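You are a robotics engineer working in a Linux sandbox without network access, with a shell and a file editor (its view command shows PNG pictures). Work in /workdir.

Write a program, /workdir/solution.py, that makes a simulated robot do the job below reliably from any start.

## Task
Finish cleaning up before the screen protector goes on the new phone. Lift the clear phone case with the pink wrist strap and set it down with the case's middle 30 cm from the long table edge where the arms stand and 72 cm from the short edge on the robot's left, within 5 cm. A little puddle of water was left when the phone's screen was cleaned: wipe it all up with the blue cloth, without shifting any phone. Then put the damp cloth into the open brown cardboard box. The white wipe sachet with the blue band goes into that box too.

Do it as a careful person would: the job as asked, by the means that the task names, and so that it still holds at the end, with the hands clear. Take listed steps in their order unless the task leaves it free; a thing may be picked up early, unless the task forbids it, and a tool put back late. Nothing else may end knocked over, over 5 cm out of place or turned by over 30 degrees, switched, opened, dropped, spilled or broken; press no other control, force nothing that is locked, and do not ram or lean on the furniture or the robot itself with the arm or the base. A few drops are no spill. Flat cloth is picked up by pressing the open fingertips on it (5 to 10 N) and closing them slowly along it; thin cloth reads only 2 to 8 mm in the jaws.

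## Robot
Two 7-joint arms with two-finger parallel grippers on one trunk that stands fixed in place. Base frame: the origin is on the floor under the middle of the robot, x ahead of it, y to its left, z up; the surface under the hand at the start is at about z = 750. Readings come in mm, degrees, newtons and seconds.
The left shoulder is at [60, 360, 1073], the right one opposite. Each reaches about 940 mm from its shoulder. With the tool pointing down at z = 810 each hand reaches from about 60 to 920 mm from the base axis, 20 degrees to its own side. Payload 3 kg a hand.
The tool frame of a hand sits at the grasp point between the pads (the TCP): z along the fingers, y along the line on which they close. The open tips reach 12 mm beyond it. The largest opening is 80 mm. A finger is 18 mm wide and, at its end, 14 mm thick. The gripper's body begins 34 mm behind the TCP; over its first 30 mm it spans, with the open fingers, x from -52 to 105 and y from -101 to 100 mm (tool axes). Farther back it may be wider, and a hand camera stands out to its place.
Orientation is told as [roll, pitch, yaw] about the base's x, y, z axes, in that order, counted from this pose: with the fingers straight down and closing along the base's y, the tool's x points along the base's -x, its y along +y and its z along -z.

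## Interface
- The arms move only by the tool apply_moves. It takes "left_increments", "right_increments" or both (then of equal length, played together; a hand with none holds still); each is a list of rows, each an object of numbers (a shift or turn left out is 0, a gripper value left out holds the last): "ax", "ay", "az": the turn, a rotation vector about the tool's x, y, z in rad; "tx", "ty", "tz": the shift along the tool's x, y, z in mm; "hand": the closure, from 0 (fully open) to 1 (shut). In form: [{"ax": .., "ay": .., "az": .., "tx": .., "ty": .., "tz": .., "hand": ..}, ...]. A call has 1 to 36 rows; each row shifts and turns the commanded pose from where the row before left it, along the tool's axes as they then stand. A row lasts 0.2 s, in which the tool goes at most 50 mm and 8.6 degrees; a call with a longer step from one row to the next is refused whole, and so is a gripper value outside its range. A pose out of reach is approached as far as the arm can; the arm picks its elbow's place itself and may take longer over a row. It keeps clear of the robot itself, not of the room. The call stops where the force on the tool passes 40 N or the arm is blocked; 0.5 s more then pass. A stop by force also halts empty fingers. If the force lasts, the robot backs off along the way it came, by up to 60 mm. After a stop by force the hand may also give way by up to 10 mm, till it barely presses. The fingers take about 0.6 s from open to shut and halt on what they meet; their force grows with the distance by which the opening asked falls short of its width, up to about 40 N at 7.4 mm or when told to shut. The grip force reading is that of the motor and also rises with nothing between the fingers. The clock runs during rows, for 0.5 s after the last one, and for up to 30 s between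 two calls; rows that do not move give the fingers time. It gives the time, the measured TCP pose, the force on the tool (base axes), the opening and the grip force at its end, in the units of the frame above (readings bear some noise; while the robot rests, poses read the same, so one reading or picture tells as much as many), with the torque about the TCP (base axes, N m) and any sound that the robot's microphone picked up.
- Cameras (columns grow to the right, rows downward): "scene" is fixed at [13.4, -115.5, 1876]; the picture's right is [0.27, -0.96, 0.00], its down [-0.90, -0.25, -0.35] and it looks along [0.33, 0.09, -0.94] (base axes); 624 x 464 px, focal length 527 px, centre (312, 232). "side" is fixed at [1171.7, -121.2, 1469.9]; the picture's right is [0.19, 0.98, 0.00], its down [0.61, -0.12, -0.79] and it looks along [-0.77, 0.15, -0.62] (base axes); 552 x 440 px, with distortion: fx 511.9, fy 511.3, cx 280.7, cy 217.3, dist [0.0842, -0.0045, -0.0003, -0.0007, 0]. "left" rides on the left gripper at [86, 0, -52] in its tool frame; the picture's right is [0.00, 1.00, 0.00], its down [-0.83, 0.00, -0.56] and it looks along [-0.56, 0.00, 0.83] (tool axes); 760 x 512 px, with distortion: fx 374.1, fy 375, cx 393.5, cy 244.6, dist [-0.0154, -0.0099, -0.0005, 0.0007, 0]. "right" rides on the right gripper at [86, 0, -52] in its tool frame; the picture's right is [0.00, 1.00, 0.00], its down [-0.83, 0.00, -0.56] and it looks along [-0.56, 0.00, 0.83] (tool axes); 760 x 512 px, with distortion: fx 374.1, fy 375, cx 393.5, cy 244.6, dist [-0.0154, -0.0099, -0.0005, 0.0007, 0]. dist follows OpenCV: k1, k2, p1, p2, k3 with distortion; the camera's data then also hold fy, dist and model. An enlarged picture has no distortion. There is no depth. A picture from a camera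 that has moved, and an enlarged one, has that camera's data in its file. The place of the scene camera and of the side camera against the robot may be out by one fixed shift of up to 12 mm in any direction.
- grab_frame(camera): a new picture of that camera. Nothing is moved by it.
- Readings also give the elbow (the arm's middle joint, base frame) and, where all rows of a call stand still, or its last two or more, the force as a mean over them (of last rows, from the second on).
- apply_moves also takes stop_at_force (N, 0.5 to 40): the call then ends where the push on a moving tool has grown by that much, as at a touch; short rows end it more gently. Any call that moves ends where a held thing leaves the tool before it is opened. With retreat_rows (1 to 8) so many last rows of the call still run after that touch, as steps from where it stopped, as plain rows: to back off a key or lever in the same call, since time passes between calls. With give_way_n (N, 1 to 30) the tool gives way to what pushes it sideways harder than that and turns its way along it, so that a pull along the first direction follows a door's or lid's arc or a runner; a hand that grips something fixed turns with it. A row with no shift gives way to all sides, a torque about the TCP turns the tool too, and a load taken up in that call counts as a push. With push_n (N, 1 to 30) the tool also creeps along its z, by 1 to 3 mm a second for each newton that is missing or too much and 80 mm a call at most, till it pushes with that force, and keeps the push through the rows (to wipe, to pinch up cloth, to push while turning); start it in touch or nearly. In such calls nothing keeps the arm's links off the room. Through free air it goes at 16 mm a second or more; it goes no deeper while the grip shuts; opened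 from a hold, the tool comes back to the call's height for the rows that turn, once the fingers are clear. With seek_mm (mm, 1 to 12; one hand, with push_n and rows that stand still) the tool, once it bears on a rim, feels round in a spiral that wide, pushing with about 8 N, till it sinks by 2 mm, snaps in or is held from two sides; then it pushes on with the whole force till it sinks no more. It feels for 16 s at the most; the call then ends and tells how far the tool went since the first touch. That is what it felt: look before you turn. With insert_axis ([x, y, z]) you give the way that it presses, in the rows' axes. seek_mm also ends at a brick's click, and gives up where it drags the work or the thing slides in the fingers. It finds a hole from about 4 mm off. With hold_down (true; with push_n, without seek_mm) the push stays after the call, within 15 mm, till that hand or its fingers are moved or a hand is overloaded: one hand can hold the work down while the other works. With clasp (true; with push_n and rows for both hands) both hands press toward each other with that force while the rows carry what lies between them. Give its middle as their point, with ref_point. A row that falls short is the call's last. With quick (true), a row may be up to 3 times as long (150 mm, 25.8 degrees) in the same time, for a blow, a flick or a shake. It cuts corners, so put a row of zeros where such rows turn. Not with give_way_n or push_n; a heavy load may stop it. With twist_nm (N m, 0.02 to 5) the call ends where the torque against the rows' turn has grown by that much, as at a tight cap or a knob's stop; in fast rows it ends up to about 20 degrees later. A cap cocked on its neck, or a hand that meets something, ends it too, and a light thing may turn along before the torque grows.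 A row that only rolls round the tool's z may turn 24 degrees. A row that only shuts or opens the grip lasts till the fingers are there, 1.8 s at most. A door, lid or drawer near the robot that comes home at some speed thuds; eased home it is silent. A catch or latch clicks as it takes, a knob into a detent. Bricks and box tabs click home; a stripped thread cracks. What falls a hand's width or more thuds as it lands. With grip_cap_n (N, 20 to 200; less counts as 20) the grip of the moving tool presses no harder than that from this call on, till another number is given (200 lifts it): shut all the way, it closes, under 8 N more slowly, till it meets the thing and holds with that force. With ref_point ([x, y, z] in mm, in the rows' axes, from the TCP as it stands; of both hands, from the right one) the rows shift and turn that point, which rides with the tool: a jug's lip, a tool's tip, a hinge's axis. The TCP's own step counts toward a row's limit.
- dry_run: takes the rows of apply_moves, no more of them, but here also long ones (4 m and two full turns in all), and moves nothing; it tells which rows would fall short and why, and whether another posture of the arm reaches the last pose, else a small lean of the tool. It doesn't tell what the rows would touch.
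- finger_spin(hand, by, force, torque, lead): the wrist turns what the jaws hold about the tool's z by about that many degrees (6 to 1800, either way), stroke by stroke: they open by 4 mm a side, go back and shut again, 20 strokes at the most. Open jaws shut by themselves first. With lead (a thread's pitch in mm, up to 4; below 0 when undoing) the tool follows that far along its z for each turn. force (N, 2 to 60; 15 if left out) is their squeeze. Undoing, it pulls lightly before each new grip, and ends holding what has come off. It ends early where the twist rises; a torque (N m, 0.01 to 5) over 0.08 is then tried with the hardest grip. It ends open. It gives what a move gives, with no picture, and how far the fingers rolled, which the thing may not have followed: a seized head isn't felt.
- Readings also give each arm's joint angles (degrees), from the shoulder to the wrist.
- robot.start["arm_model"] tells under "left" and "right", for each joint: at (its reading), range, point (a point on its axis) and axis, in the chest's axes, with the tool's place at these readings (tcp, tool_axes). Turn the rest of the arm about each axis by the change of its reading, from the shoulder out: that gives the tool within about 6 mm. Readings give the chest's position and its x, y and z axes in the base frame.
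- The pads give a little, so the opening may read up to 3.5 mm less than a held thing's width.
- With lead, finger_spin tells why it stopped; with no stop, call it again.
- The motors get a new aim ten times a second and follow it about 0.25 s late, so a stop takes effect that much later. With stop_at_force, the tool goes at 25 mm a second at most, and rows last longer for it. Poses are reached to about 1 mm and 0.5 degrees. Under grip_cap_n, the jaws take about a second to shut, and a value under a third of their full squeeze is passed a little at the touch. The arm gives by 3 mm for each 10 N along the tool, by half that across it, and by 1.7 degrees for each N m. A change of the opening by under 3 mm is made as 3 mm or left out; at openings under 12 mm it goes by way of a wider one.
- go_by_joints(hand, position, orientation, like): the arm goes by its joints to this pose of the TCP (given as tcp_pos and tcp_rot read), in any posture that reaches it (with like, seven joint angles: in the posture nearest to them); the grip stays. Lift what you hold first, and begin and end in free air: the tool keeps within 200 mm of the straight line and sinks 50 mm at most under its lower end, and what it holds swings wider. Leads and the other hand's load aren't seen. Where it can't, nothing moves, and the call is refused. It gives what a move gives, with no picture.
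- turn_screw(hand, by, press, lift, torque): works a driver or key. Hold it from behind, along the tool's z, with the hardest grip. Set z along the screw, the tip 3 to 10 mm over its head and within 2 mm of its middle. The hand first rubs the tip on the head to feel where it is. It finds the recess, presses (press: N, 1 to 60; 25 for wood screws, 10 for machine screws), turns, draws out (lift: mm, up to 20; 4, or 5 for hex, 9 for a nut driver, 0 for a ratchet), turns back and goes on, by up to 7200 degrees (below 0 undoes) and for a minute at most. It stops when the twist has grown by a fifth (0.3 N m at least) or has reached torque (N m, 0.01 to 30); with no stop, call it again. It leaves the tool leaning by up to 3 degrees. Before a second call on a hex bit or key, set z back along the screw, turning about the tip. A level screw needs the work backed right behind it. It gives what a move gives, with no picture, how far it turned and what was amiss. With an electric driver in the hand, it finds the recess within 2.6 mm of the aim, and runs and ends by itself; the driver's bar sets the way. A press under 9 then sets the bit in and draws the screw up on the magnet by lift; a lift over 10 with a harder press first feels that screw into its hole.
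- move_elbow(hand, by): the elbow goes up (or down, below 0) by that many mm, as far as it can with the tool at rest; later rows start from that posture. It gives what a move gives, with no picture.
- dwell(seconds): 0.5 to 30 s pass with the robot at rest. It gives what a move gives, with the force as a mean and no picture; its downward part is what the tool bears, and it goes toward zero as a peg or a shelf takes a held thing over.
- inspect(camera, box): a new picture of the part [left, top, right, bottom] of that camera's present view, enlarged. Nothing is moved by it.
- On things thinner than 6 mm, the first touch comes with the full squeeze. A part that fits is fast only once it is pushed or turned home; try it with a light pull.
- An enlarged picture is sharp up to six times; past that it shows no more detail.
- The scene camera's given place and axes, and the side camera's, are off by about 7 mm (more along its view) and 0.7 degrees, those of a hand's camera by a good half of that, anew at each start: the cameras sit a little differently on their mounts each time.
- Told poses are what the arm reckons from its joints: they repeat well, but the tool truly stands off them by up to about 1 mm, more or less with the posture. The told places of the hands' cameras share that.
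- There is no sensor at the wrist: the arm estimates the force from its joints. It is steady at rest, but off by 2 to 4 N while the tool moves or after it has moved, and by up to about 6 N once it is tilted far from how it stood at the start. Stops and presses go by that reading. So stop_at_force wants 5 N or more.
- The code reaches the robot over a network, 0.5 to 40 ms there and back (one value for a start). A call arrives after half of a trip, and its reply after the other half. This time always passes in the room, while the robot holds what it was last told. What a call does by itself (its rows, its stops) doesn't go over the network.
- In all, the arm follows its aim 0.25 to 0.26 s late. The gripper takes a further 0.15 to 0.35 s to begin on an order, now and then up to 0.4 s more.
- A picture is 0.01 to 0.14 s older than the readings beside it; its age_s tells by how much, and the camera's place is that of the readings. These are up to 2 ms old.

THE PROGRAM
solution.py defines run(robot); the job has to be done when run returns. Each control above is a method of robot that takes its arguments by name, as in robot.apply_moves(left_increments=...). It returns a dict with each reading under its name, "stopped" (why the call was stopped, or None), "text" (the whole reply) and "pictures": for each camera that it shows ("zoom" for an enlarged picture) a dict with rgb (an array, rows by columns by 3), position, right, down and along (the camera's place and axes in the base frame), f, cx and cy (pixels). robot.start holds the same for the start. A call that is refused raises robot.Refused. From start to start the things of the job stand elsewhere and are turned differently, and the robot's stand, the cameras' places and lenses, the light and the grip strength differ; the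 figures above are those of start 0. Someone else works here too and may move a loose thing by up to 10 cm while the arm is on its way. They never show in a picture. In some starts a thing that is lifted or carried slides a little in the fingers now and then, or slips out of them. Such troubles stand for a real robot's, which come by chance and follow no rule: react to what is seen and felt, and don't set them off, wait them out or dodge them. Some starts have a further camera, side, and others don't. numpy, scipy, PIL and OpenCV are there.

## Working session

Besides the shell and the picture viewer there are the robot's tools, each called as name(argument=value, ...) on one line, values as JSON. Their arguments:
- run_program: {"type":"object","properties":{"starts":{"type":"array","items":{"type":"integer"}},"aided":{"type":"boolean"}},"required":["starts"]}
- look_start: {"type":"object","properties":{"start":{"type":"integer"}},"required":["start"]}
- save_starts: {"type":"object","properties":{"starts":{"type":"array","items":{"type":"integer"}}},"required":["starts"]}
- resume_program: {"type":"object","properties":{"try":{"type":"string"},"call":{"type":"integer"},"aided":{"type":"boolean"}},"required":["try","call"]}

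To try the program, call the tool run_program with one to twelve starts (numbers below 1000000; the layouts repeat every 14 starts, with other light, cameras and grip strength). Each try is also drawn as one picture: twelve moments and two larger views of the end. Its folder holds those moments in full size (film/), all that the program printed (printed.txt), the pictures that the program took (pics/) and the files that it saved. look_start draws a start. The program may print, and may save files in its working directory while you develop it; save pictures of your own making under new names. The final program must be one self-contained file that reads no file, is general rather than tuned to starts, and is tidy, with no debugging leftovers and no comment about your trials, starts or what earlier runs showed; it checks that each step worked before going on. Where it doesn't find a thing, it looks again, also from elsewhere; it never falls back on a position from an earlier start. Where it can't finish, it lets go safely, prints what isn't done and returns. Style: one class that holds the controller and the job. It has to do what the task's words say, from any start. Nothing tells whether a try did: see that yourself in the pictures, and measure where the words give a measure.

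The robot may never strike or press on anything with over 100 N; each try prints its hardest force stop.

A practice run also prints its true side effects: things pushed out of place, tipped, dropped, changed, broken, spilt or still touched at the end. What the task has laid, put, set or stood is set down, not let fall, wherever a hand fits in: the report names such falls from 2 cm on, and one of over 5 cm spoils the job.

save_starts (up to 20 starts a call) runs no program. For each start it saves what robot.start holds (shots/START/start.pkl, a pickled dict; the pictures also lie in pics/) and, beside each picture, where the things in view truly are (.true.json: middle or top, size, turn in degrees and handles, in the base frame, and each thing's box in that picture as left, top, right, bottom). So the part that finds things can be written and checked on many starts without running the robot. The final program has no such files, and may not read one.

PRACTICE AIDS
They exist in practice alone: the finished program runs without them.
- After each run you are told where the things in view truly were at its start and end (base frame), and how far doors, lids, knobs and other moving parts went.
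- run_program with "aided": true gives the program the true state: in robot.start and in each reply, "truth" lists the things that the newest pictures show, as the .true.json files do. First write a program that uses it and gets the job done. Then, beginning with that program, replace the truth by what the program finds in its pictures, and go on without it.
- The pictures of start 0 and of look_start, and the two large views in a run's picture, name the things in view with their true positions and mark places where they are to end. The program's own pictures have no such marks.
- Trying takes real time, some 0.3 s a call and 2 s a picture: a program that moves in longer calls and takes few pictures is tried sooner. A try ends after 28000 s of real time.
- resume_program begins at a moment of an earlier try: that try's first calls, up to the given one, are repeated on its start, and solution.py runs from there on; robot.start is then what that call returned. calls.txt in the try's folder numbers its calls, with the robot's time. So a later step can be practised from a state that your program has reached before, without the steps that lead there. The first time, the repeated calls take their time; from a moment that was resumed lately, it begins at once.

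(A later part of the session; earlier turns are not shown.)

View /workdir/view/m2.png

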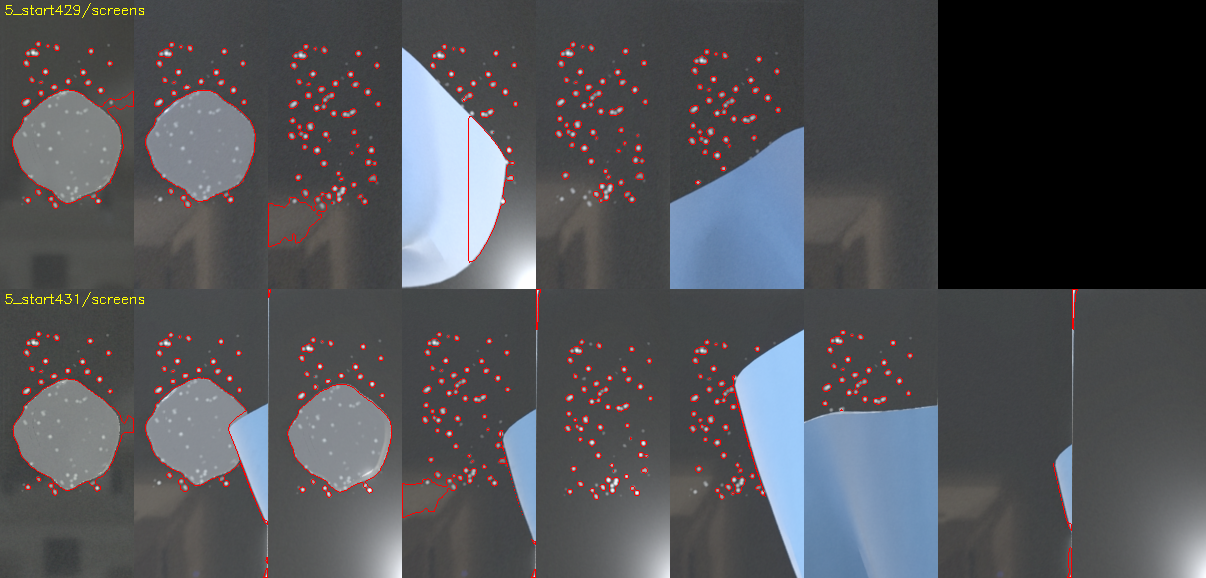

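```bash
cd /workdir && cat src/a_head.py src/b_motion.py
```

```text
"""Clear the desk before a screen protector goes on.

The case is moved to its place, the puddle is wiped off the phone, and the cloth and the wet-wipe
sachet go into the box. Everything is found with the two hand cameras. Lengths are in mm and angles
in degrees; a "pose" on the table is (x, y, heading) in the base frame.
"""
import itertools

import cv2
import numpy as np
from scipy import ndimage
from scipy.spatial.transform import Rotation


class DeskCleanup:
    """Controller, vision and job.

    A mishap raises RuntimeError, and the step is begun afresh. Where a thing, or a way to handle it,
    is not found, LookupError is raised, and the step is given up sooner.
    """

    # Heights.
    TABLE = 750.0
    TIP = 12.0
    ON_TABLE = TABLE + TIP
    RIM = TABLE + 130.0
    OVER_BOX = RIM + 45.0
    SCREEN = TABLE + 10.0

    # The robot.
    SHOULDER = {"left": np.array([60.0, 360.0]), "right": np.array([60.0, -360.0])}
    PARK = {"left": ((410.0, 630.0, 1170.0), -72.0, -8.0), "right": ((410.0, -630.0, 1170.0), 68.0, -5.0)}
    WRIST_MIDDLE = {"left": -45.0, "right": 45.0}
    WRIST_SWING = 145.0
    WRIST_HEIGHT = 207.0
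    WRIST_OFFSET = 88.0
    SHOULDER_HEIGHT = 1073.0
    REACH = (275.0, 698.0)
    EASY_REACH = 460.0
    SHOULDER_ROOM = 225.0
    CAMERA_PLACE = np.array([86.0, 0.0, -52.0])
    CAMERA_AXIS = np.array([-0.56, 0.0, 0.83])
    CAMERA_DOWN_PITCH = 34.0
    HAND_BLOCKS = (
        ((-10, 10), (-56, 56), (-32, 12)),
        ((-20, 20), (-102, 102), (-108, -32)),
        ((-53, -28), (-16, 16), (-80, -37)),
        ((74, 108), (-14, 14), (-80, -41)),
        ((-45, 45), (-45, 45), (-230, -105)),
        ((-25, 25), (-90, 90), (-155, -112)),
    )

    # The things, as half sizes along and across their heading.
    CASE = (83.5, 40.3)
    CASE_HOLDS = ((25.0, 39.5), (45.0, 39.5), (0.0, 39.5), (45.0, -39.5))
    STRAP_LENGTH = 130.0
    PHONE = (81.0, 37.2)
    SACHET = (25.0, 27.5)
    SACHET_BAND = 16.0
    BOX_RIM = np.array([105.0, 77.5])
    BOX_FLAPS = np.array([122.5, 94.0])
    FLAP_DROP = 73.0
    CLOTH = (76.0, 76.0)
    TABLE_COLOUR = (1.03, 1.0, 0.93)

    # The job.
    GOAL_FROM_EDGES = (300.0, -720.0)
    GOAL_TOLERANCE = 32.0
    BOX_MARGIN = 14.0
    SEAT_ANGLE = 32.0
    CASE_CARRY = TABLE + 172.0
    CASE_GLIDE = ((120.0, CASE_CARRY), (60.0, ON_TABLE + 45.0), (0.0, ON_TABLE + 11.0))
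    CARRY = {"case": RIM + 160.0, "cloth": RIM + 125.0, "sachet": RIM + 30.0}
    RELEASE = RIM - 24.0
    SWEEPS = ((12.0, 0.4), (9.0, 1.2), (7.0, 1.8), (7.0, 1.8))
    PATIENCE = 8
    SURE = {"case": 0.65, "phone": 1.4, "sachet": 0.85, "cloth": 4000}
    SURVEY = (("left", (380.0, 250.0), 520.0, 0.0), ("left", (620.0, 200.0), 560.0, 12.0),
              ("right", (380.0, -250.0), 520.0, 0.0), ("right", (620.0, -250.0), 560.0, 12.0))

    def __init__(self, robot):
        self.robot = robot
        self.state = robot.start
        self.hand_points = np.array([
            point for block in self.HAND_BLOCKS for point in itertools.product(
                *(np.linspace(low, high, int(np.ceil((high - low) / 25)) + 1) for low, high in block))])
        self.postures = {hand: list(self.state[hand + "_joint angles"]) for hand in self.SHOULDER}
        self.stuck = set()
        self.camera_errors = {}
        self.colour_gains = {}
        self.surveys = 0
        self.table = None
        self.box = None
        self.box_without_sachet = None
        self.clutter = None
        self.water = None
        self.places = {}
        self.grips = {}
        self.approach = 80.0
        self.taken = set()
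        self.case_laid = False
        self.mishaps = 0

    # ------------------------------------------------------------------ geometry

    @staticmethod
    def axes(yaw, pitch=0.0, roll=0.0):
        """The tool's axes as columns; a positive pitch raises the camera's side."""
        turn = Rotation.from_euler("xyz", [roll, pitch, yaw], degrees=True)
        return turn.as_matrix() @ np.diag([-1.0, 1.0, -1.0])

    @staticmethod
    def spin(angle):
        cos, sin = np.cos(np.radians(angle)), np.sin(np.radians(angle))
        return np.array([[cos, -sin], [sin, cos]])

    @staticmethod
    def wrap(angle, period=360.0):
        return (angle + period / 2) % period - period / 2

    @staticmethod
    def at_height(points, z):
        points = np.asarray(points, float)
        return np.concatenate([points, np.full(points.shape[:-1] + (1,), float(z))], axis=-1)

    @staticmethod
    def corners(half):
        return np.array([[1, 1], [1, -1], [-1, -1], [-1, 1]]) * np.asarray(half)

    @staticmethod
    def lattice(along, across):
        return np.stack(np.meshgrid(along, across, indexing="ij"), axis=-1)

    @staticmethod
    def gap(first, second):
        return float(np.hypot(first[0] - second[0], first[1] - second[1]))

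    @staticmethod
    def bearing(vectors):
        return np.degrees(np.arctan2(vectors[..., 1], vectors[..., 0]))

    def to_base(self, pose, points):
        return np.asarray(points, float) @ self.spin(pose[2]).T + np.asarray(pose[:2])

    def to_local(self, pose, points):
        return (np.asarray(points, float) - np.asarray(pose[:2])) @ self.spin(pose[2])

    def outside(self, pose, half, points, radius=0.0):
        """Signed distance of points from a rounded rectangle, below zero inside it."""
        excess = np.abs(self.to_local(pose, points)) - np.asarray(half) + radius
        return np.linalg.norm(np.maximum(excess, 0), axis=-1) + np.minimum(excess.max(-1), 0) - radius

    def on_table(self, points):
        """How far points lie inside the table's near and left edges."""
        local = self.to_local(self.table, points)
        return np.minimum(local[..., 0], -local[..., 1])

    def from_box(self, points):
        """Distance of points in space from the box, whose flaps hang outward from its rim."""
        above = points[..., 2] - self.RIM
        flare = np.clip(-above / self.FLAP_DROP, 0, 1)[..., None] * (self.BOX_FLAPS - self.BOX_RIM)
        aside = np.minimum(*(self.outside(self.box, self.BOX_RIM + flare * side, points[..., :2])
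                             for side in np.eye(2)))
        return np.where(above > 0, np.hypot(np.maximum(aside, 0), above), aside)

    def from_things(self, points, but=()):
        """Distance of points on the table from the known flat things."""
        nearest = np.full(np.shape(points)[:-1], np.inf)
        for name, half in (("phone", self.PHONE), ("sachet", self.SACHET), ("cloth", self.CLOTH),
                           ("case", self.CASE)):
            if name in self.places and name not in but:
                distance = self.outside(self.places[name], half, points)
                nearest = np.minimum(nearest, np.abs(distance) if name == "case" else distance)
        return nearest

    def hand_clearance(self, position, yaw, pitch=0.0):
        """Distance between the box and the hand, for one TCP position or an array of them."""
        body = self.hand_points @ self.axes(yaw, pitch).T
        return self.from_box(np.asarray(position, float)[..., None, :] + body).min(-1)

    def fingers_on(self, contact, yaw, pitch):
        """The TCP position at which the lowest edge of the fingertips rests on a point."""
        return contact - self.axes(yaw, pitch) @ (9 * (pitch < 0), 0, self.TIP)

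    def wrist_turn(self, hand, position, yaw):
        """How far a yaw lies from the middle of the wrist's range at that position, and that middle."""
        middle = self.bearing(np.asarray(position, float)[..., :2] - self.SHOULDER[hand]) + self.WRIST_MIDDLE[hand]
        return self.wrap(yaw - middle), middle

    def reaches(self, hand, position, yaw, pitch=0.0):
        """Whether the arm takes this pose without folding up, stretching out, overturning or meeting the other."""
        fingers = self.axes(yaw, pitch)[:, 2]
        wrist = np.asarray(position, float) - self.WRIST_HEIGHT * fingers
        arm = wrist - (*self.SHOULDER[hand], self.SHOULDER_HEIGHT)
        along = arm @ fingers
        aside = np.linalg.norm(arm - along[..., None] * fingers, axis=-1)
        room = np.linalg.norm(wrist[..., :2] - self.SHOULDER[self.other_hand(hand)], axis=-1)
        return ((np.linalg.norm(arm[..., :2], axis=-1) >= self.REACH[0]) & (room >= self.SHOULDER_ROOM)
                & (np.hypot(along, aside - self.WRIST_OFFSET) <= self.REACH[1])
                & (np.abs(self.wrist_turn(hand, position, yaw)[0]) <= self.WRIST_SWING))

    def crampedness(self, hand, places):
        """A cost for places near the shoulder, where the arm is almost folded up and feels forces badly."""
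        return 2 * np.maximum(self.EASY_REACH - np.linalg.norm(places[..., :2] - self.SHOULDER[hand], axis=-1), 0)

    def fits(self, hand, position, yaw, pitch=0.0, margin=BOX_MARGIN):
        return self.reaches(hand, position, yaw, pitch) & (self.hand_clearance(position, yaw, pitch) > margin)

    def box_yaws(self, hand, name):
        """The yaws at which a hand can hold that thing over the box; the cloth has to hang lengthwise."""
        over = self.at_height(self.box[:2], self.CARRY[name])
        yaws = self.box[2] + np.arange(0, 360, 180 if name == "cloth" else 30)
        return [yaw for yaw in yaws if self.reaches(hand, over, yaw)]

    def round_box(self, start, end, margin):
        """The corners of a string pulled taut from start to end, round the robot's side of the box."""
        rays = np.array([self.spin(angle)[:, 0] for angle in np.arange(22.5, 360, 45)])
        ring = self.to_base(self.box, np.sign(rays) * self.BOX_RIM + margin * rays)
        first, last = self.bearing(self.box[:2] - np.array([start, end]))
        progress = (self.bearing(self.box[:2] - ring) - first) / (last - first or 1e-6)
        route = [start]
        for point in [*(ring[index] for index in progress.argsort() if 0 < progress[index] < 1), end]:
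            while len(route) > 1 and (last - first) * np.linalg.det([route[-1] - route[-2], point - route[-1]]) < 0:
                route.pop()
            route.append(point)
        return np.array(route)

    @staticmethod
    def nearest_hand(place):
        return "left" if place[1] > 0 else "right"

    @staticmethod
    def other_hand(hand):
        return "right" if hand == "left" else "left"

    # ------------------------------------------------------------------ motion

    def position(self, hand):
        return np.array(self.state[hand + "_tcp_pos"], float)

    def yaw(self, hand):
        return self.state[hand + "_tcp_rot"][2]

    def pitch(self, hand):
        return self.state[hand + "_tcp_rot"][1]

    def opening(self, hand):
        return self.state[hand + "_opening"]

    def holds(self, hand):
        """Whether the jaws still read the width of the thing that they took."""
        return hand in self.grips and self.opening(hand) > self.grips[hand]["least"]

    def play(self, hand, rows, **options):
        """Run rows on one arm and return why they stopped early, if they did."""
        for first in range(0, len(rows), 36):
            self.state = self.robot.apply_moves(**{hand + "_increments": rows[first:first + 36]}, **options)
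            if self.state["stopped"]:
                break
        stopped = self.state["stopped"]
        if hand in self.grips:
            if stopped and "left the tool" in stopped:
                self.state = self.robot.dwell(seconds=1.0)
            if not self.holds(hand):
                self.note_fall(hand)
        return stopped

    def note_fall(self, hand):
        """Expect what has slipped below the hand, or, where the box is there, on the table before it."""
        grip = self.grips.pop(hand)
        track = np.linspace(self.position(hand), grip["from"], 30)[:, :2]
        beside = self.outside(self.box, self.BOX_RIM, track) > 55
        self.places[grip["name"]] = np.array([*track[beside.argmax()], 0.0])
        raise RuntimeError("the %s slipped out of the fingers" % grip["name"])

    def path_rows(self, hand, start, angles, target, yaw, pitch, step, turn_step=8.0):
        """Rows for a straight move that starts and ends gently and keeps the wrist in its range."""
        roll0, pitch0, yaw0 = angles
        first = np.array([sum(self.wrist_turn(hand, start, yaw0)), pitch0, roll0])
        last = np.array([sum(self.wrist_turn(hand, target, yaw)), pitch, 0.0])
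        count = int(np.ceil(max(np.linalg.norm(target - start) / step, np.linalg.norm(last - first) / turn_step, 1)))
        shares = np.array([0.5] + [1.0] * (count - 1) + [0.5] if count > 1 else [1.0])
        rows, frame, done = [], self.axes(*first), 0.0
        for share in shares / shares.sum():
            done += share
            following = self.axes(*(first + (last - first) * done))
            shift = frame.T @ (target - start) * share
            turn = Rotation.from_matrix(frame.T @ following).as_rotvec()
            rows.append(dict(zip(("tx", "ty", "tz", "ax", "ay", "az"), map(float, (*shift, *turn)))))
            frame = following
        return rows

    def way_rows(self, hand, way, step, turn_step=8.0):
        """Rows from the present pose through way points (position, yaw, pitch)."""
        rows, start, angles = [], self.position(hand), self.state[hand + "_tcp_rot"]
        for position, yaw, pitch in way:
            rows += self.path_rows(hand, start, angles, np.array(position, float), yaw, pitch, step, turn_step)
            start, angles = np.array(position, float), (0.0, pitch, yaw)
        return rows

    def can_follow(self, hand, way):
        """Whether, by a dry run, the arm gets down to the first way point and through the others."""
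        self.park(self.other_hand(hand))
        position, yaw, pitch = way[0]
        rows = self.way_rows(hand, [((*position[:2], self.OVER_BOX), yaw, pitch), *way], 1000.0, 100.0)
        try:
            return "fall short" not in self.robot.dry_run(**{hand + "_increments": rows})["text"]
        except self.robot.Refused:
            return False

    def workable(self, plans):
        """Of plans (cost, hand, way), the hand and the way of the cheapest that the arm can follow."""
        for _, hand, way in sorted(plans, key=lambda plan: plan[0])[:30]:
            if self.can_follow(hand, way):
                return hand, way
        return None, None

    def move(self, hand, target, yaw=None, pitch=0.0, step=45.0, opening=None):
        """Move in a straight line through free air and check the arrival."""
        target = np.array(target, float)
        yaw = self.yaw(hand) if yaw is None else yaw
        for _ in range(3):
            rows = self.way_rows(hand, [(target, yaw, pitch)], step)
            if opening is not None and hand not in self.grips:
                rows[0]["hand"] = 1 - opening / 80
            stopped = self.play(hand, rows)
            if stopped and "left the tool" not in stopped:
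                raise RuntimeError("the %s arm was stopped: %s" % (hand, stopped))
            if np.linalg.norm(self.position(hand) - target) < 6 and abs(self.wrap(self.yaw(hand) - yaw)) < 4:
                return
        self.stuck.add(hand)
        raise RuntimeError("the %s hand does not reach its aim" % hand)

    def follow(self, hand, way, step):
        """Pass through way points without a halt."""
        if self.play(hand, self.way_rows(hand, way, step)) or np.linalg.norm(self.position(hand) - way[-1][0]) > 30:
            self.stuck.add(hand)
            raise RuntimeError("the %s hand was held up on its way" % hand)

    def rise(self, hand, z, step=35.0):
        here = self.position(hand)
        if here[2] < z - 3:
            self.move(hand, (here[0], here[1], z), pitch=self.pitch(hand), step=step)

    def park(self, hand):
        """Move a hand out of the way, to where its camera watches the table."""
        if np.linalg.norm(self.position(hand) - self.PARK[hand][0]) > 20:
            self.rise(hand, self.OVER_BOX + 40)
            self.move(hand, *self.PARK[hand], opening=80.0)

    def travel(self, hand, target, yaw, pitch=0.0, opening=None):
        """Go up, across and down, so that the hand and what hangs from it pass over the box."""
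        self.park(self.other_hand(hand))
        clear, step = (self.CARRY[self.grips[hand]["name"]], 30.0) if hand in self.grips else (self.OVER_BOX, 45.0)
        self.rise(hand, clear, step)
        self.move(hand, (target[0], target[1], max(target[2], clear)), yaw, pitch, step, opening)
        if target[2] < clear:
            self.move(hand, target, yaw, pitch, step=30.0)

    def shift_rows(self, hand, shift, step):
        """Rows for a shift in base axes from the commanded pose, which keeps a push as it is."""
        count = max(1, int(np.ceil(np.linalg.norm(shift) / step)))
        local = self.axes(*self.state[hand + "_tcp_rot"][::-1]).T @ np.array(shift, float) / count
        return [dict(zip(("tx", "ty", "tz"), map(float, local))) for _ in range(count)]

    def sink(self, hand, lowest, step, force):
        """Go down slowly, at most to that height; tell whether the hand came to bear on something."""
        for _ in range(3):
            depth = self.position(hand)[2] - lowest
            stopped = self.play(hand, self.shift_rows(hand, (0, 0, -depth), step), stop_at_force=force)
            if not stopped or "as much as was asked" in stopped:
                return bool(stopped) or self.position(hand)[2] > lowest + 3
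        raise RuntimeError("the %s hand could not go down gently" % hand)

    def touch_down(self, hand, expected, step=1.0, force=5):
        """The height at which the hand bears on something; a touch well above the expected one is felt twice."""
        for again in (False, True):
            if again:
                self.play(hand, self.shift_rows(hand, (0, 0, 2), 2))
            if not self.sink(hand, expected - 5, step, force):
                raise RuntimeError("the %s hand met nothing on its way down" % hand)
            if self.position(hand)[2] < expected + 5:
                break
        return self.position(hand)[2]

    def press(self, hand, force):
        """Deepen a touch in tiny steps until the hand bears on it with about that force."""
        resting = min(self.state[hand + "_contact_force"][2], 2.0)
        for _ in range(12):
            if self.state[hand + "_contact_force"][2] > resting + force:
                break
            self.play(hand, self.shift_rows(hand, (0, 0, -0.3), 1) + [{}])

    def set_jaws(self, hand, opening):
        self.grips.pop(hand, None)
        self.play(hand, [{"hand": 1 - opening / 80}, {}])

    def take(self, hand, name, least, most):
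        """Note a thing as held if the jaws read a fitting width; a thin one is held till they are shut."""
        if not least < self.opening(hand) < most:
            raise RuntimeError("the jaws missed the %s" % name)
        self.grips[hand] = {"name": name, "least": least if least > 2 else 0.15,
                            "from": self.position(hand), "yaw": self.yaw(hand)}
        self.taken.add(name)

    def let_go(self, hand, opening):
        """Open the jaws and rise; where the cloth clings to the fingers, go back and shake it off."""
        is_cloth = hand in self.grips and self.grips[hand]["name"] == "cloth"
        low = self.position(hand)
        for _ in range(3):
            self.set_jaws(hand, opening)
            self.state = self.robot.dwell(seconds=0.7)
            self.rise(hand, low[2] + 30, 10.0)
            self.rise(hand, self.OVER_BOX, 25.0)
            if not (is_cloth and self.cloth_clings(hand)):
                return
            opening = 80.0
            self.move(hand, low + (0, 0, 20), step=15.0, opening=opening)
            self.play(hand, [{"tz": -70.0}, {}, {"tz": 70.0}, {}] * 3, quick=True)

    def put_back(self, hand):
        """Return a held thing to where it was taken."""
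        if self.holds(hand):
            grip = self.grips[hand]
            if self.gap(self.position(hand), grip["from"]) > 30:
                self.unwind(hand)
                self.travel(hand, (*grip["from"][:2], self.CARRY[grip["name"]]), grip["yaw"])
            self.move(hand, grip["from"] + (0, 0, 25), grip["yaw"], step=20.0)
            self.sink(hand, grip["from"][2], 1.0, 7)
            self.places[grip["name"]] = np.array([*grip["from"][:2], 0.0])

    def back_off(self, hand):
        if self.position(hand)[2] < self.OVER_BOX - 3 or hand in self.grips:
            self.let_go(hand, self.approach)

    def unwind(self, hand):
        """Bring an arm that has run into a joint's limit back to an easy posture."""
        if hand in self.stuck:
            self.play(hand, self.shift_rows(hand, (0, 0, max(self.RIM + 130 - self.position(hand)[2], 0)), 25.0))
            self.state = self.robot.go_by_joints(hand=hand, position=[450.0, self.SHOULDER[hand][1], 1150.0],
                                                 orientation=[0.0, 0.0, 0.0], like=self.postures[hand])
            self.stuck.remove(hand)

    def recover(self):
        """Put back what is still held, then free the fingers and raise both hands."""
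        for hand, action in itertools.product(self.SHOULDER, (self.put_back, self.back_off, self.unwind)):
            try:
                action(hand)
            except (RuntimeError, self.robot.Refused) as trouble:
                print("While recovering:", trouble)
```

```bash
cd /workdir && cat src/c_vision.py
```

```text
    # ------------------------------------------------------------------ pictures

    @staticmethod
    def project(picture, points):
        """Pixel positions of points in the base frame."""
        ray = np.asarray(points, float) - picture["position"]
        depth = np.maximum(ray @ picture["along"], 1.0)
        x = np.clip(ray @ picture["right"] / depth, -1.6, 1.6)
        y = np.clip(ray @ picture["down"] / depth, -1.6, 1.6)
        if picture.get("dist") is not None:
            k1, k2, p1, p2, k3 = picture["dist"]
            r = x * x + y * y
            gain = 1 + r * (k1 + r * (k2 + r * k3))
            x, y = (x * gain + 2 * p1 * x * y + p2 * (r + 2 * x * x),
                    y * gain + 2 * p2 * x * y + p1 * (r + 2 * y * y))
        return np.stack([picture["cx"] + picture["f"] * x,
                         picture["cy"] + picture.get("fy", picture["f"]) * y], axis=-1)

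    def silhouette(self, picture, points):
        """Mask of the convex body spanned by points in the base frame."""
        mask = np.zeros(picture["rgb"].shape[:2], np.uint8)
        hull = cv2.convexHull(np.round(self.project(picture, points) * 8).astype(np.int32))
        return cv2.fillConvexPoly(mask, hull, 1, shift=3) > 0

    def tool_silhouette(self, picture, hand, points):
        frame = self.axes(*self.state[hand + "_tcp_rot"][::-1])
        return self.silhouette(picture, self.position(hand) + np.array(list(points)) @ frame.T)

    def prepare(self, picture, hand):
        """Correct the camera's place and colour cast, and add which pixels the fingers and their load leave free."""
        picture = dict(picture)
        error = self.camera_errors.get(hand, (0.0, 0.0))
        picture["position"] = picture["position"] - error[0] * picture["right"] - error[1] * picture["down"]
        half = self.opening(hand) / 2
        bodies = [[(x, side * (half + y), z) for x in (-13, 14) for y, z in ((-5, 16), (19, 16), (-5, -34), (32, -34))]
                  for side in (-1, 1)]
        if hand in self.grips:
            bodies.append(itertools.product((-30, 30), (-half - 3, half + 3), (-15, 25)))
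        picture["free"] = ~np.any([self.tool_silhouette(picture, hand, body) for body in bodies], axis=0)
        if hand not in self.colour_gains:
            self.colour_gains[hand] = self.white_balance(picture)
        picture["rgb"] = np.minimum(picture["rgb"] * self.colour_gains[hand], 255).astype(np.float32)
        return picture

    def white_balance(self, picture):
        """Gains that give the table top, which fills most of a camera's first view, its usual colour."""
        view = self.top_view(picture, (470.0, 0.6 * picture["position"][1], 0), (180, 240), self.TABLE, 4.0)
        gains = np.divide(self.TABLE_COLOUR, np.median(view["rgb"][view["free"]], axis=0) + 8)
        return np.minimum(gains / gains.min(), 1.6)

    def grab(self, hand):
        return self.prepare(self.robot.grab_frame(camera=hand)["pictures"][hand], hand)

    def enlarge(self, hand, picture, points):
        """An enlarged picture of the part of the present view that shows these points."""
        pixels = self.project(picture, points)
        size = picture["rgb"].shape[1::-1]
        low, high = np.clip(pixels.min(0), 0, size).astype(int), np.clip(pixels.max(0), 0, size).astype(int)
        if (high - low).min() < 30:
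            return picture
        reply = self.robot.inspect(camera=hand, box=[*map(int, low), *map(int, high)])
        return self.prepare(reply["pictures"]["zoom"], hand)

    def viewpoint(self, place, distance, tilt, yaw):
        """TCP position, yaw and pitch that aim the camera at a place, straight down or tilted forward."""
        pitch = self.CAMERA_DOWN_PITCH - tilt
        frame = self.axes(yaw, pitch)
        camera = self.at_height(place[:2], self.TABLE) - distance * frame @ self.CAMERA_AXIS
        return camera - frame @ self.CAMERA_PLACE, yaw, pitch

    def look(self, hand, place, distance, tilt=0.0, yaw=0.0):
        self.travel(hand, *self.viewpoint(place, distance, tilt, yaw), opening=80.0)
        return self.grab(hand)

    def look_at(self, hand, place, distance):
        """Look at a place from as nearly above it as the arm comfortably gets."""
        arm = np.array(place[:2]) - self.SHOULDER[hand]
        toward = self.bearing(arm)
        for tilt, yaw in ((0, 0), (0, toward + 2 * self.WRIST_MIDDLE[hand]), (12, toward), (24, toward)):
            position, _, pitch = self.viewpoint(place, distance, tilt, yaw)
            if self.reaches(hand, position, yaw, pitch):
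                break
        return self.look(hand, place, distance, tilt, yaw)

    def top_view(self, picture, pose, half, z, res):
        """The level z as seen from above, with rows along the pose's heading and columns across it."""
        grid = self.lattice(*(np.arange(-reach, reach + res / 2, res) for reach in half))
        points = self.to_base(pose, grid)
        pixels = self.project(picture, self.at_height(points, z)).astype(np.float32)
        source = np.float32(picture["rgb"])
        pixels_per_cell = res * picture["f"] / max(picture["position"][2] - z, 50.0)
        if pixels_per_cell > 1.2:
            source = cv2.GaussianBlur(source, (0, 0), 0.35 * pixels_per_cell)
        rgb = cv2.remap(source, pixels, None, cv2.INTER_LINEAR, borderMode=cv2.BORDER_REPLICATE)
        free = cv2.remap(picture["free"].astype(np.uint8), pixels, None, cv2.INTER_NEAREST) > 0
        return {"rgb": rgb, "free": free, "points": points, "grid": grid, "res": res}

    @staticmethod
    def disc(size):
        size = max(3, int(round(size)) | 1)
        return cv2.getStructuringElement(cv2.MORPH_ELLIPSE, (size, size))

    @staticmethod
    def blueness(rgb):
        red, green, blue = rgb[..., 0], rgb[..., 1], rgb[..., 2]
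        lead = np.minimum((blue - red) / (blue + red + 60) - 0.14, 2 * (blue - green) / (blue + green + 60) - 0.04)
        return np.clip(lead / 0.08, 0, 1)

    @staticmethod
    def pinkness(rgb):
        return ((rgb[..., 0] + rgb[..., 2]) / 2 - rgb[..., 1]) / (rgb.mean(-1) + 30)

    @staticmethod
    def edges(view, level, weak):
        """Direction of rising brightness, of length near 1 on any edge stronger than `weak` a cell."""
        smooth = cv2.GaussianBlur(np.log(level + 15), (0, 0), 0.9)
        rise = np.stack(np.gradient(smooth))
        return rise / np.sqrt((rise ** 2).sum(0) + weak ** 2) * view["free"]

    # ------------------------------------------------------------------ finding the things

    def evidence(self, name, view):
        """Maps of what speaks for the outline of that thing."""
        rgb = view["rgb"]
        if name == "case":
            pink = self.pinkness(cv2.GaussianBlur(rgb, (0, 0), max(0.7, 1.2 / view["res"])))
            ridge = cv2.morphologyEx(pink, cv2.MORPH_TOPHAT, self.disc(15 / view["res"]))
            return [np.clip((ridge - 0.015) / 0.05, 0, 1) * view["free"]]
        if name == "puddle":
            return self.edges(view, rgb.mean(-1), 0.04)
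        if name == "phone":
            along, across = self.edges(view, rgb.mean(-1), 0.03)
            return [along ** 2 - across ** 2, 2 * along * across]
        return [*self.edges(view, rgb[..., 2], 0.05), self.blueness(rgb) * view["free"]]

    def template(self, name, heading, res):
        """Filters that go with the maps of evidence; a full match scores about 1.

        A puddle is round, so its radius stands in for the heading.
        """
        half, radius = {"case": (np.subtract(self.CASE, 1), 11), "phone": (self.PHONE, 9),
                        "puddle": ((heading, heading), heading)}.get(name, (self.SACHET, 0))
        cells = int((np.hypot(*half) + 10) / res)
        grid = self.lattice(*[np.arange(-cells, cells + 1) * res] * 2)
        distance = self.outside((0, 0, heading), half, grid, radius)
        width = max(0.8 * res, 1.3)
        line = np.exp(-0.5 * (distance / width) ** 2)
        line /= line.sum()
        along, across = np.gradient(distance, res)
        if name == "case":
            flanks = np.exp(-0.5 * ((np.abs(distance) - 8) / width) ** 2)
            return [line - 0.7 * flanks / flanks.sum()]
        if name == "puddle":
            return [-line * along, -line * across]
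        if name == "phone":
            return [line * (along ** 2 - across ** 2), line * 2 * along * across]
        inside = distance < -1
        band = inside & (self.to_local((0, 0, heading), grid)[..., 0] > half[0] - self.SACHET_BAND)
        body = inside & ~band
        if name == "sachet back":
            return [-line * along, -line * across, -0.5 * inside / inside.sum()]
        return [-0.6 * line * along, -0.6 * line * across, 0.5 * (band / band.sum() - body / body.sum())]

    def match(self, name, picture, centre, reach, headings, res, z, count=1):
        """The best few poses of a thing within reach of a centre, each with its score."""
        border = 106 if name in ("case", "phone") else 48
        view = self.top_view(picture, (centre[0], centre[1], 0), np.add(reach, border), z, res)
        maps = [layer.astype(np.float32) for layer in self.evidence(name, view)]
        scores = np.array([sum(cv2.filter2D(layer, -1, kernel.astype(np.float32), borderType=cv2.BORDER_CONSTANT)
                               for layer, kernel in zip(maps, self.template(name, heading, res)))
                           for heading in headings])
        allowed = (np.abs(view["grid"]) <= reach).all(-1) & (self.on_table(view["points"]) > -15)
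        best = np.where(allowed, scores.max(0), -1)
        found = []
        for _ in range(count):
            cell = np.unravel_index(best.argmax(), best.shape)
            place = view["points"][cell]
            found.append((best[cell], np.array([*place, headings[scores[:, cell[0], cell[1]].argmax()]])))
            best[np.linalg.norm(view["points"] - place, axis=-1) < 40] = -1
        return found

    def search_area(self, picture, near, reach):
        """Centre and reach of a search: round a place, or all that the picture shows of the table."""
        return (near, (reach, reach)) if near is not None else (picture["position"], (400, 520))

    def candidates(self, name, picture, near, z, least, reach=130):
        """Well fitting poses of a thing, best first."""
        headings = np.arange(0, 360, 10) if name.startswith("sachet") else np.arange(0, 180, 4)
        found = []
        for score, pose in self.match(name, picture, *self.search_area(picture, near, reach), headings, 2.0, z, 3):
            if score > 0.6 * least:
                fine = pose[2] + np.arange(-1, 1.01, 0.2) * (headings[1] * 0.75)
                depths = (0, -7, 7) if name == "case" else (0,)
                found.append(max((self.match(name, picture, pose, (5, 5), fine, 1.0, z + depth)[0] for depth in depths),
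                                 key=lambda item: item[0]))
        return sorted((item for item in found if item[0] > least), key=lambda item: -item[0])

    def see_case(self, picture, near=None):
        """Pose of the case, heading toward its strap."""
        for score, pose in self.candidates("case", picture, near, self.TABLE + 10, 0.48):
            view = self.top_view(picture, pose, (200, 100), self.TABLE + 5, 2.0)
            pink = self.pinkness(cv2.GaussianBlur(view["rgb"], (0, 0), 1.0))
            strap = (pink > np.median(pink) + 0.045) & view["free"] & (view["rgb"].mean(-1) > 45)
            along = view["grid"][..., 0]
            lead = strap[along > self.CASE[0] + 8].sum() - strap[along < -self.CASE[0] - 8].sum()
            if near is not None and abs(self.wrap(pose[2] - near[2], 180)) < 10 and self.gap(pose, near) < 20:
                lead += 150 * np.cos(np.radians(pose[2] - near[2]))
            return score, np.array([*pose[:2], self.wrap(pose[2] + 180 * (lead < 0))])
        return None

    def see_phone(self, picture, near=None):
        """Pose of the wet phone: the one at its known place, or else the one under a puddle."""
        if near is not None:
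            headings = near[2] + np.arange(-4, 4.1, 0.5)
            kept, moved = (self.match("phone", picture, near, (reach, reach), headings, 1.0, self.SCREEN)[0]
                           for reach in (20, 110))
            found = moved if moved[0] > max(kept[0] + 0.15, 0.5) else kept
            if found[0] > 0.33:
                return found
        area = self.search_area(picture, near, 130)
        for roundness, puddle in self.match("puddle", picture, *area, np.arange(16, 37, 2), 2.0, self.SCREEN, 6):
            if roundness < 0.5:
                break
            for score, pose in self.candidates("phone", picture, puddle, self.SCREEN, 0.3, 55):
                view = self.top_view(picture, pose, np.subtract(self.PHONE, 6), self.SCREEN, 2.0)
                level = np.log(view["rgb"].mean(-1) + 15)
                radius = np.linalg.norm(view["points"] - puddle[:2], axis=-1)
                if radius.min() < 2 and score + roundness > 1.15:
                    glass, water = level[radius > puddle[2] + 6], np.median(level[radius < puddle[2]])
                    if np.percentile(glass, 75) + 0.2 < water < np.percentile(glass, 25) + 1.5:
                        return score + roundness, pose
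        return None

    def see_water(self, picture, phone):
        """The screen as a top view with masks of the water and of what the hand and the cloth hide.

        Water is lighter than the glass and sharply bounded, while reflections fade out softly.
        """
        view = self.top_view(picture, phone, np.subtract(self.PHONE, (9, 4)), self.SCREEN, 0.5)
        rgb = cv2.GaussianBlur(view["rgb"], (0, 0), 1.5)
        level = cv2.morphologyEx(np.log(rgb.mean(-1) + 15), cv2.MORPH_OPEN, self.disc(3))
        hidden = cv2.dilate(np.uint8(~view["free"] | (self.blueness(rgb) > 0.4)), self.disc(7)) > 0
        light = (level - ndimage.grey_opening(level, size=(151, 1)) > 0.25) & ~hidden
        slope = np.hypot(*np.gradient(level))
        labels, _ = ndimage.label(light)
        border = (cv2.erode(np.uint8(light | hidden), self.disc(3)) == 0) & light
        soft = [label for label in np.unique(labels[border])
                if np.percentile(slope[border & (labels == label)], 70) < 0.035]
        return dict(view, mask=light & ~np.isin(labels, soft), hidden=hidden)

    def see_sachet(self, picture, near=None, z=TABLE + 1.5):
        """Pose of the sachet, heading toward its blue band; near its last place also face down."""
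        for score, pose in self.candidates("sachet", picture, near, z, 0.6 if near is None else 0.48):
            band = self.top_view(picture, (*self.to_base(pose, (17, 0)), pose[2]), (5, 23), z, 1.0)
            if self.blueness(band["rgb"]).mean() > 0.3 and self.is_white(picture, pose, z, (-20, 5)):
                return score, pose
        if near is not None:
            for score, pose in self.candidates("sachet back", picture, near, z, 0.72):
                if all(self.is_white(picture, pose, z, part) for part in ((-21, -12), (-12, 12), (12, 21))):
                    return 0.5 * score, pose
        return None

    def is_white(self, picture, pose, z, part):
        """Whether that stretch of a sachet's face is colourless and lighter than the table round it."""
        view = self.top_view(picture, pose, (40, 40), z, 1.0)
        along, across = view["grid"][..., 0], np.abs(view["grid"][..., 1])
        face = np.median(view["rgb"][(along > part[0]) & (along < part[1]) & (across < 22)], axis=0)
        around = np.percentile(view["rgb"].mean(-1)[np.abs(view["grid"]).max(-1) > 33], 30)
        return np.ptp(face) < 0.36 * face.max() and face[0] < 1.2 * face[2] and face.mean() > 1.25 * around + 10

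    def cloth_patch(self, picture, centre, reach):
        """The largest blue patch that, unlike a glare, is sharply bounded all round, as a top view with its mask."""
        view = self.top_view(picture, (centre[0], centre[1], 0), reach, self.TABLE + 3, 2.0)
        rgb = cv2.GaussianBlur(view["rgb"], (0, 0), 1.0)
        tint = (rgb[..., 2] - rgb[..., 0]) / (rgb[..., 2] + rgb[..., 0] + 60)
        contrast = cv2.morphologyEx(tint, cv2.MORPH_GRADIENT, self.disc(7))
        in_view = cv2.erode(np.uint8(view["free"]), self.disc(5), borderValue=0) > 0
        deep = (self.blueness(rgb) > 0.3) & (rgb[..., 2] - rgb[..., 0] > 25)
        for level, least in ((0.07, 3300), (0.12, 3300), (0.17, 2000), (0.22, 2000)):
            labels, count = ndimage.label(cv2.morphologyEx(np.uint8((tint > level) & view["free"]), cv2.MORPH_OPEN,
                                                           self.disc(5)))
            for label in 1 + np.argsort(-np.bincount(labels.ravel(), minlength=count + 1)[1:]):
                patch = ndimage.binary_fill_holes(labels == label)
                if patch.sum() * 4 < least:
                    break
                border = patch & ~ndimage.binary_erosion(patch) & in_view
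                if border.any() and deep[patch].mean() > 0.25 and np.percentile(contrast[border], 8) > 0.07:
                    return dict(view, mask=patch)
        return None

    def see_cloth(self, picture, near=None):
        """Pose of the blue cloth, scored by the area that shows."""
        view = self.cloth_patch(picture, *self.search_area(picture, near, 220))
        if view is None:
            return None
        points = view["points"][view["mask"]]
        heading = cv2.minAreaRect(points.astype(np.float32))[2]
        return len(points), np.array([*points.mean(0), self.wrap(heading, 90)])

    def cloth_clings(self, hand):
        picture = self.grab(hand)
        half = self.opening(hand) / 2 + 25
        jaws = self.tool_silhouette(picture, hand, itertools.product((-15, 15), (-half, half), (-25, 14)))
        return (self.blueness(picture["rgb"])[jaws & picture["free"]] > 0.6).mean() > 0.1

    def box_outline(self, pose):
        low = self.RIM - self.FLAP_DROP
        levels = ((self.BOX_RIM, self.RIM), (self.BOX_RIM, self.TABLE),
                  ((self.BOX_FLAPS[0], self.BOX_RIM[1]), low), ((self.BOX_RIM[0], self.BOX_FLAPS[1]), low))
        return np.vstack([self.at_height(self.to_base(pose, self.corners(half)), z) for half, z in levels])

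    def cardboard(self, picture, near):
        """Per pixel +1 for cardboard brown, -1 for anything else and 0 where the table is not in view."""
        rgb = cv2.GaussianBlur(picture["rgb"], (0, 0), 1.5)
        red, blue = rgb[..., 0], rgb[..., 2]
        rows, columns = np.indices(red.shape)
        rays = (picture["along"] * picture["f"] + np.multiply.outer(columns - picture["cx"], picture["right"])
                + np.multiply.outer(rows - picture["cy"], picture["down"]))
        sink = np.maximum(-rays[..., 2:], 1.0) / (picture["position"][2] - self.TABLE)
        shown = picture["free"] & (self.on_table(picture["position"][:2] + rays[..., :2] / sink) > 8)
        warmth = (red - blue) / (red + blue + 70)
        shown &= self.blueness(rgb) < 0.9
        table = shown if near is None else shown & ~self.silhouette(picture, self.box_outline(near))
        usual = np.percentile(warmth[table], 40) if table.any() else 0.0
        return np.clip((warmth - usual - 0.065) / 0.025, -1, 1) * shown

    def see_box(self, pictures, near=None):
        """Pose of the box, fitted to its brown silhouette."""
        maps = [self.cardboard(picture, near) for picture in pictures]

        def support(pose):
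            return sum(brown[self.silhouette(picture, self.box_outline(pose))].sum()
                       for picture, brown in zip(pictures, maps))

        if near is None:
            grid = self.lattice(np.arange(200, 1000, 10.0), np.arange(-700, 700, 10.0))
            votes = sum(cv2.remap(brown, self.project(picture, self.at_height(grid, self.RIM - 40)).astype(np.float32),
                                  None, cv2.INTER_NEAREST) for picture, brown in zip(pictures, maps))
            votes = cv2.blur(np.where(self.on_table(grid) > 0, votes, -1), (17, 17))
            near = grid[np.unravel_index(votes.argmax(), votes.shape)]
        fits = []
        for heading in (near[2:] if len(near) > 2 else (0, 45, 90, 135)):
            pose = np.array([near[0], near[1], heading], float)
            score = support(pose)
            for step in (16, 8, 4, 2, 1):
                for _ in range(12):
                    trials = pose + np.vstack([np.eye(3), -np.eye(3)]) * (step, step, step / 2)
                    scores = [support(trial) for trial in trials]
                    if max(scores) <= score:
                        break
                    score, pose = max(scores), trials[np.argmax(scores)]
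            fits.append((score, pose))
        score, pose = max(fits, key=lambda fit: fit[0])
        seen = sum(np.abs(brown[self.silhouette(picture, self.box_outline(pose))]).sum()
                   for picture, brown in zip(pictures, maps))
        return pose if seen > 5000 and score > (0.6 if len(pictures) == 1 else 0.3) * seen else None

    def line_profile(self, picture, pose, half):
        """For each line along the pose's heading, the share of it that shows as an edge."""
        view = self.top_view(picture, pose, half, self.TABLE, 2.0)
        free = cv2.erode(view["free"].astype(np.uint8), self.disc(5)) > 0
        along, across = self.edges(view, view["rgb"][..., :2].mean(-1), 0.03)
        share = ((across ** 2 - along ** 2) * free).sum(0) / np.maximum(free.sum(0), 0.6 * len(free))
        return share, view["points"][len(free) // 2]

    def see_table(self, pictures):
        """Pose of the table's near left corner, from its two edges in the survey pictures."""
        left_edges, near_edges = [], []
        for picture in pictures:
            x, y = picture["position"][:2]
            if y > 0:
                lines = []
                for heading in np.arange(-10, 10.1, 0.5):
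                    share, points = self.line_profile(picture, (x + 130, 450, heading), (240, 260))
                    lines.append((share.max(), heading, *points[share.argmax()]))
                if max(lines)[0] > 0.45:
                    left_edges.append(max(lines)[1:])
        if not left_edges:
            return None
        heading, *on_left = np.mean(left_edges, axis=0)
        for picture in pictures:
            x, y = picture["position"][:2]
            if x < 470:
                middle = np.clip(y, -100, on_left[1] - 330)
                profiles = [self.line_profile(picture, (270, middle, heading - 90 + lean), (320, 110))
                            for lean in (0, -0.5, 0.5, -1, 1)]
                share = np.max([profile[0] for profile in profiles], axis=0)
                peaks = np.flatnonzero((share > 0.55) & (share == ndimage.maximum_filter1d(share, 5)))
                if len(peaks):
                    near_edges.append(profiles[0][1][peaks[-1]])
        if not near_edges:
            return None
        ahead = self.to_local((0, 0, heading), near_edges)[:, 0]
        aside = self.to_local((0, 0, heading), on_left)[1]
        return np.array([*self.to_base((0, 0, heading), (ahead[ahead > ahead.max() - 18].mean(), aside)), heading])

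    def see_clutter(self, pictures, centre, reach):
        """A map of the sharp outlines that show on the table in every picture that covers them."""
        seen, marked = False, True
        for picture in pictures:
            view = self.top_view(picture, (centre[0], centre[1], 0), reach, self.TABLE + 2, 2.0)
            strength = (self.edges(view, view["rgb"].max(-1), 0.09) ** 2).sum(0)
            outline = cv2.dilate((strength > 0.5).astype(np.uint8), self.disc(1 + len(pictures))) > 0
            seen, marked = seen | view["free"], marked & (outline | ~view["free"])
        return {"mask": seen & marked, "origin": view["points"][0, 0]}

    @staticmethod
    def cluttered(clutter, points):
        """The share of these points (along their last but one axis) that lie on clutter."""
        cells = np.round((points - clutter["origin"]) / 2.0).astype(int)
        cells = np.clip(cells, 0, np.subtract(clutter["mask"].shape, 1))
        return clutter["mask"][cells[..., 0], cells[..., 1]].mean(-1)
```

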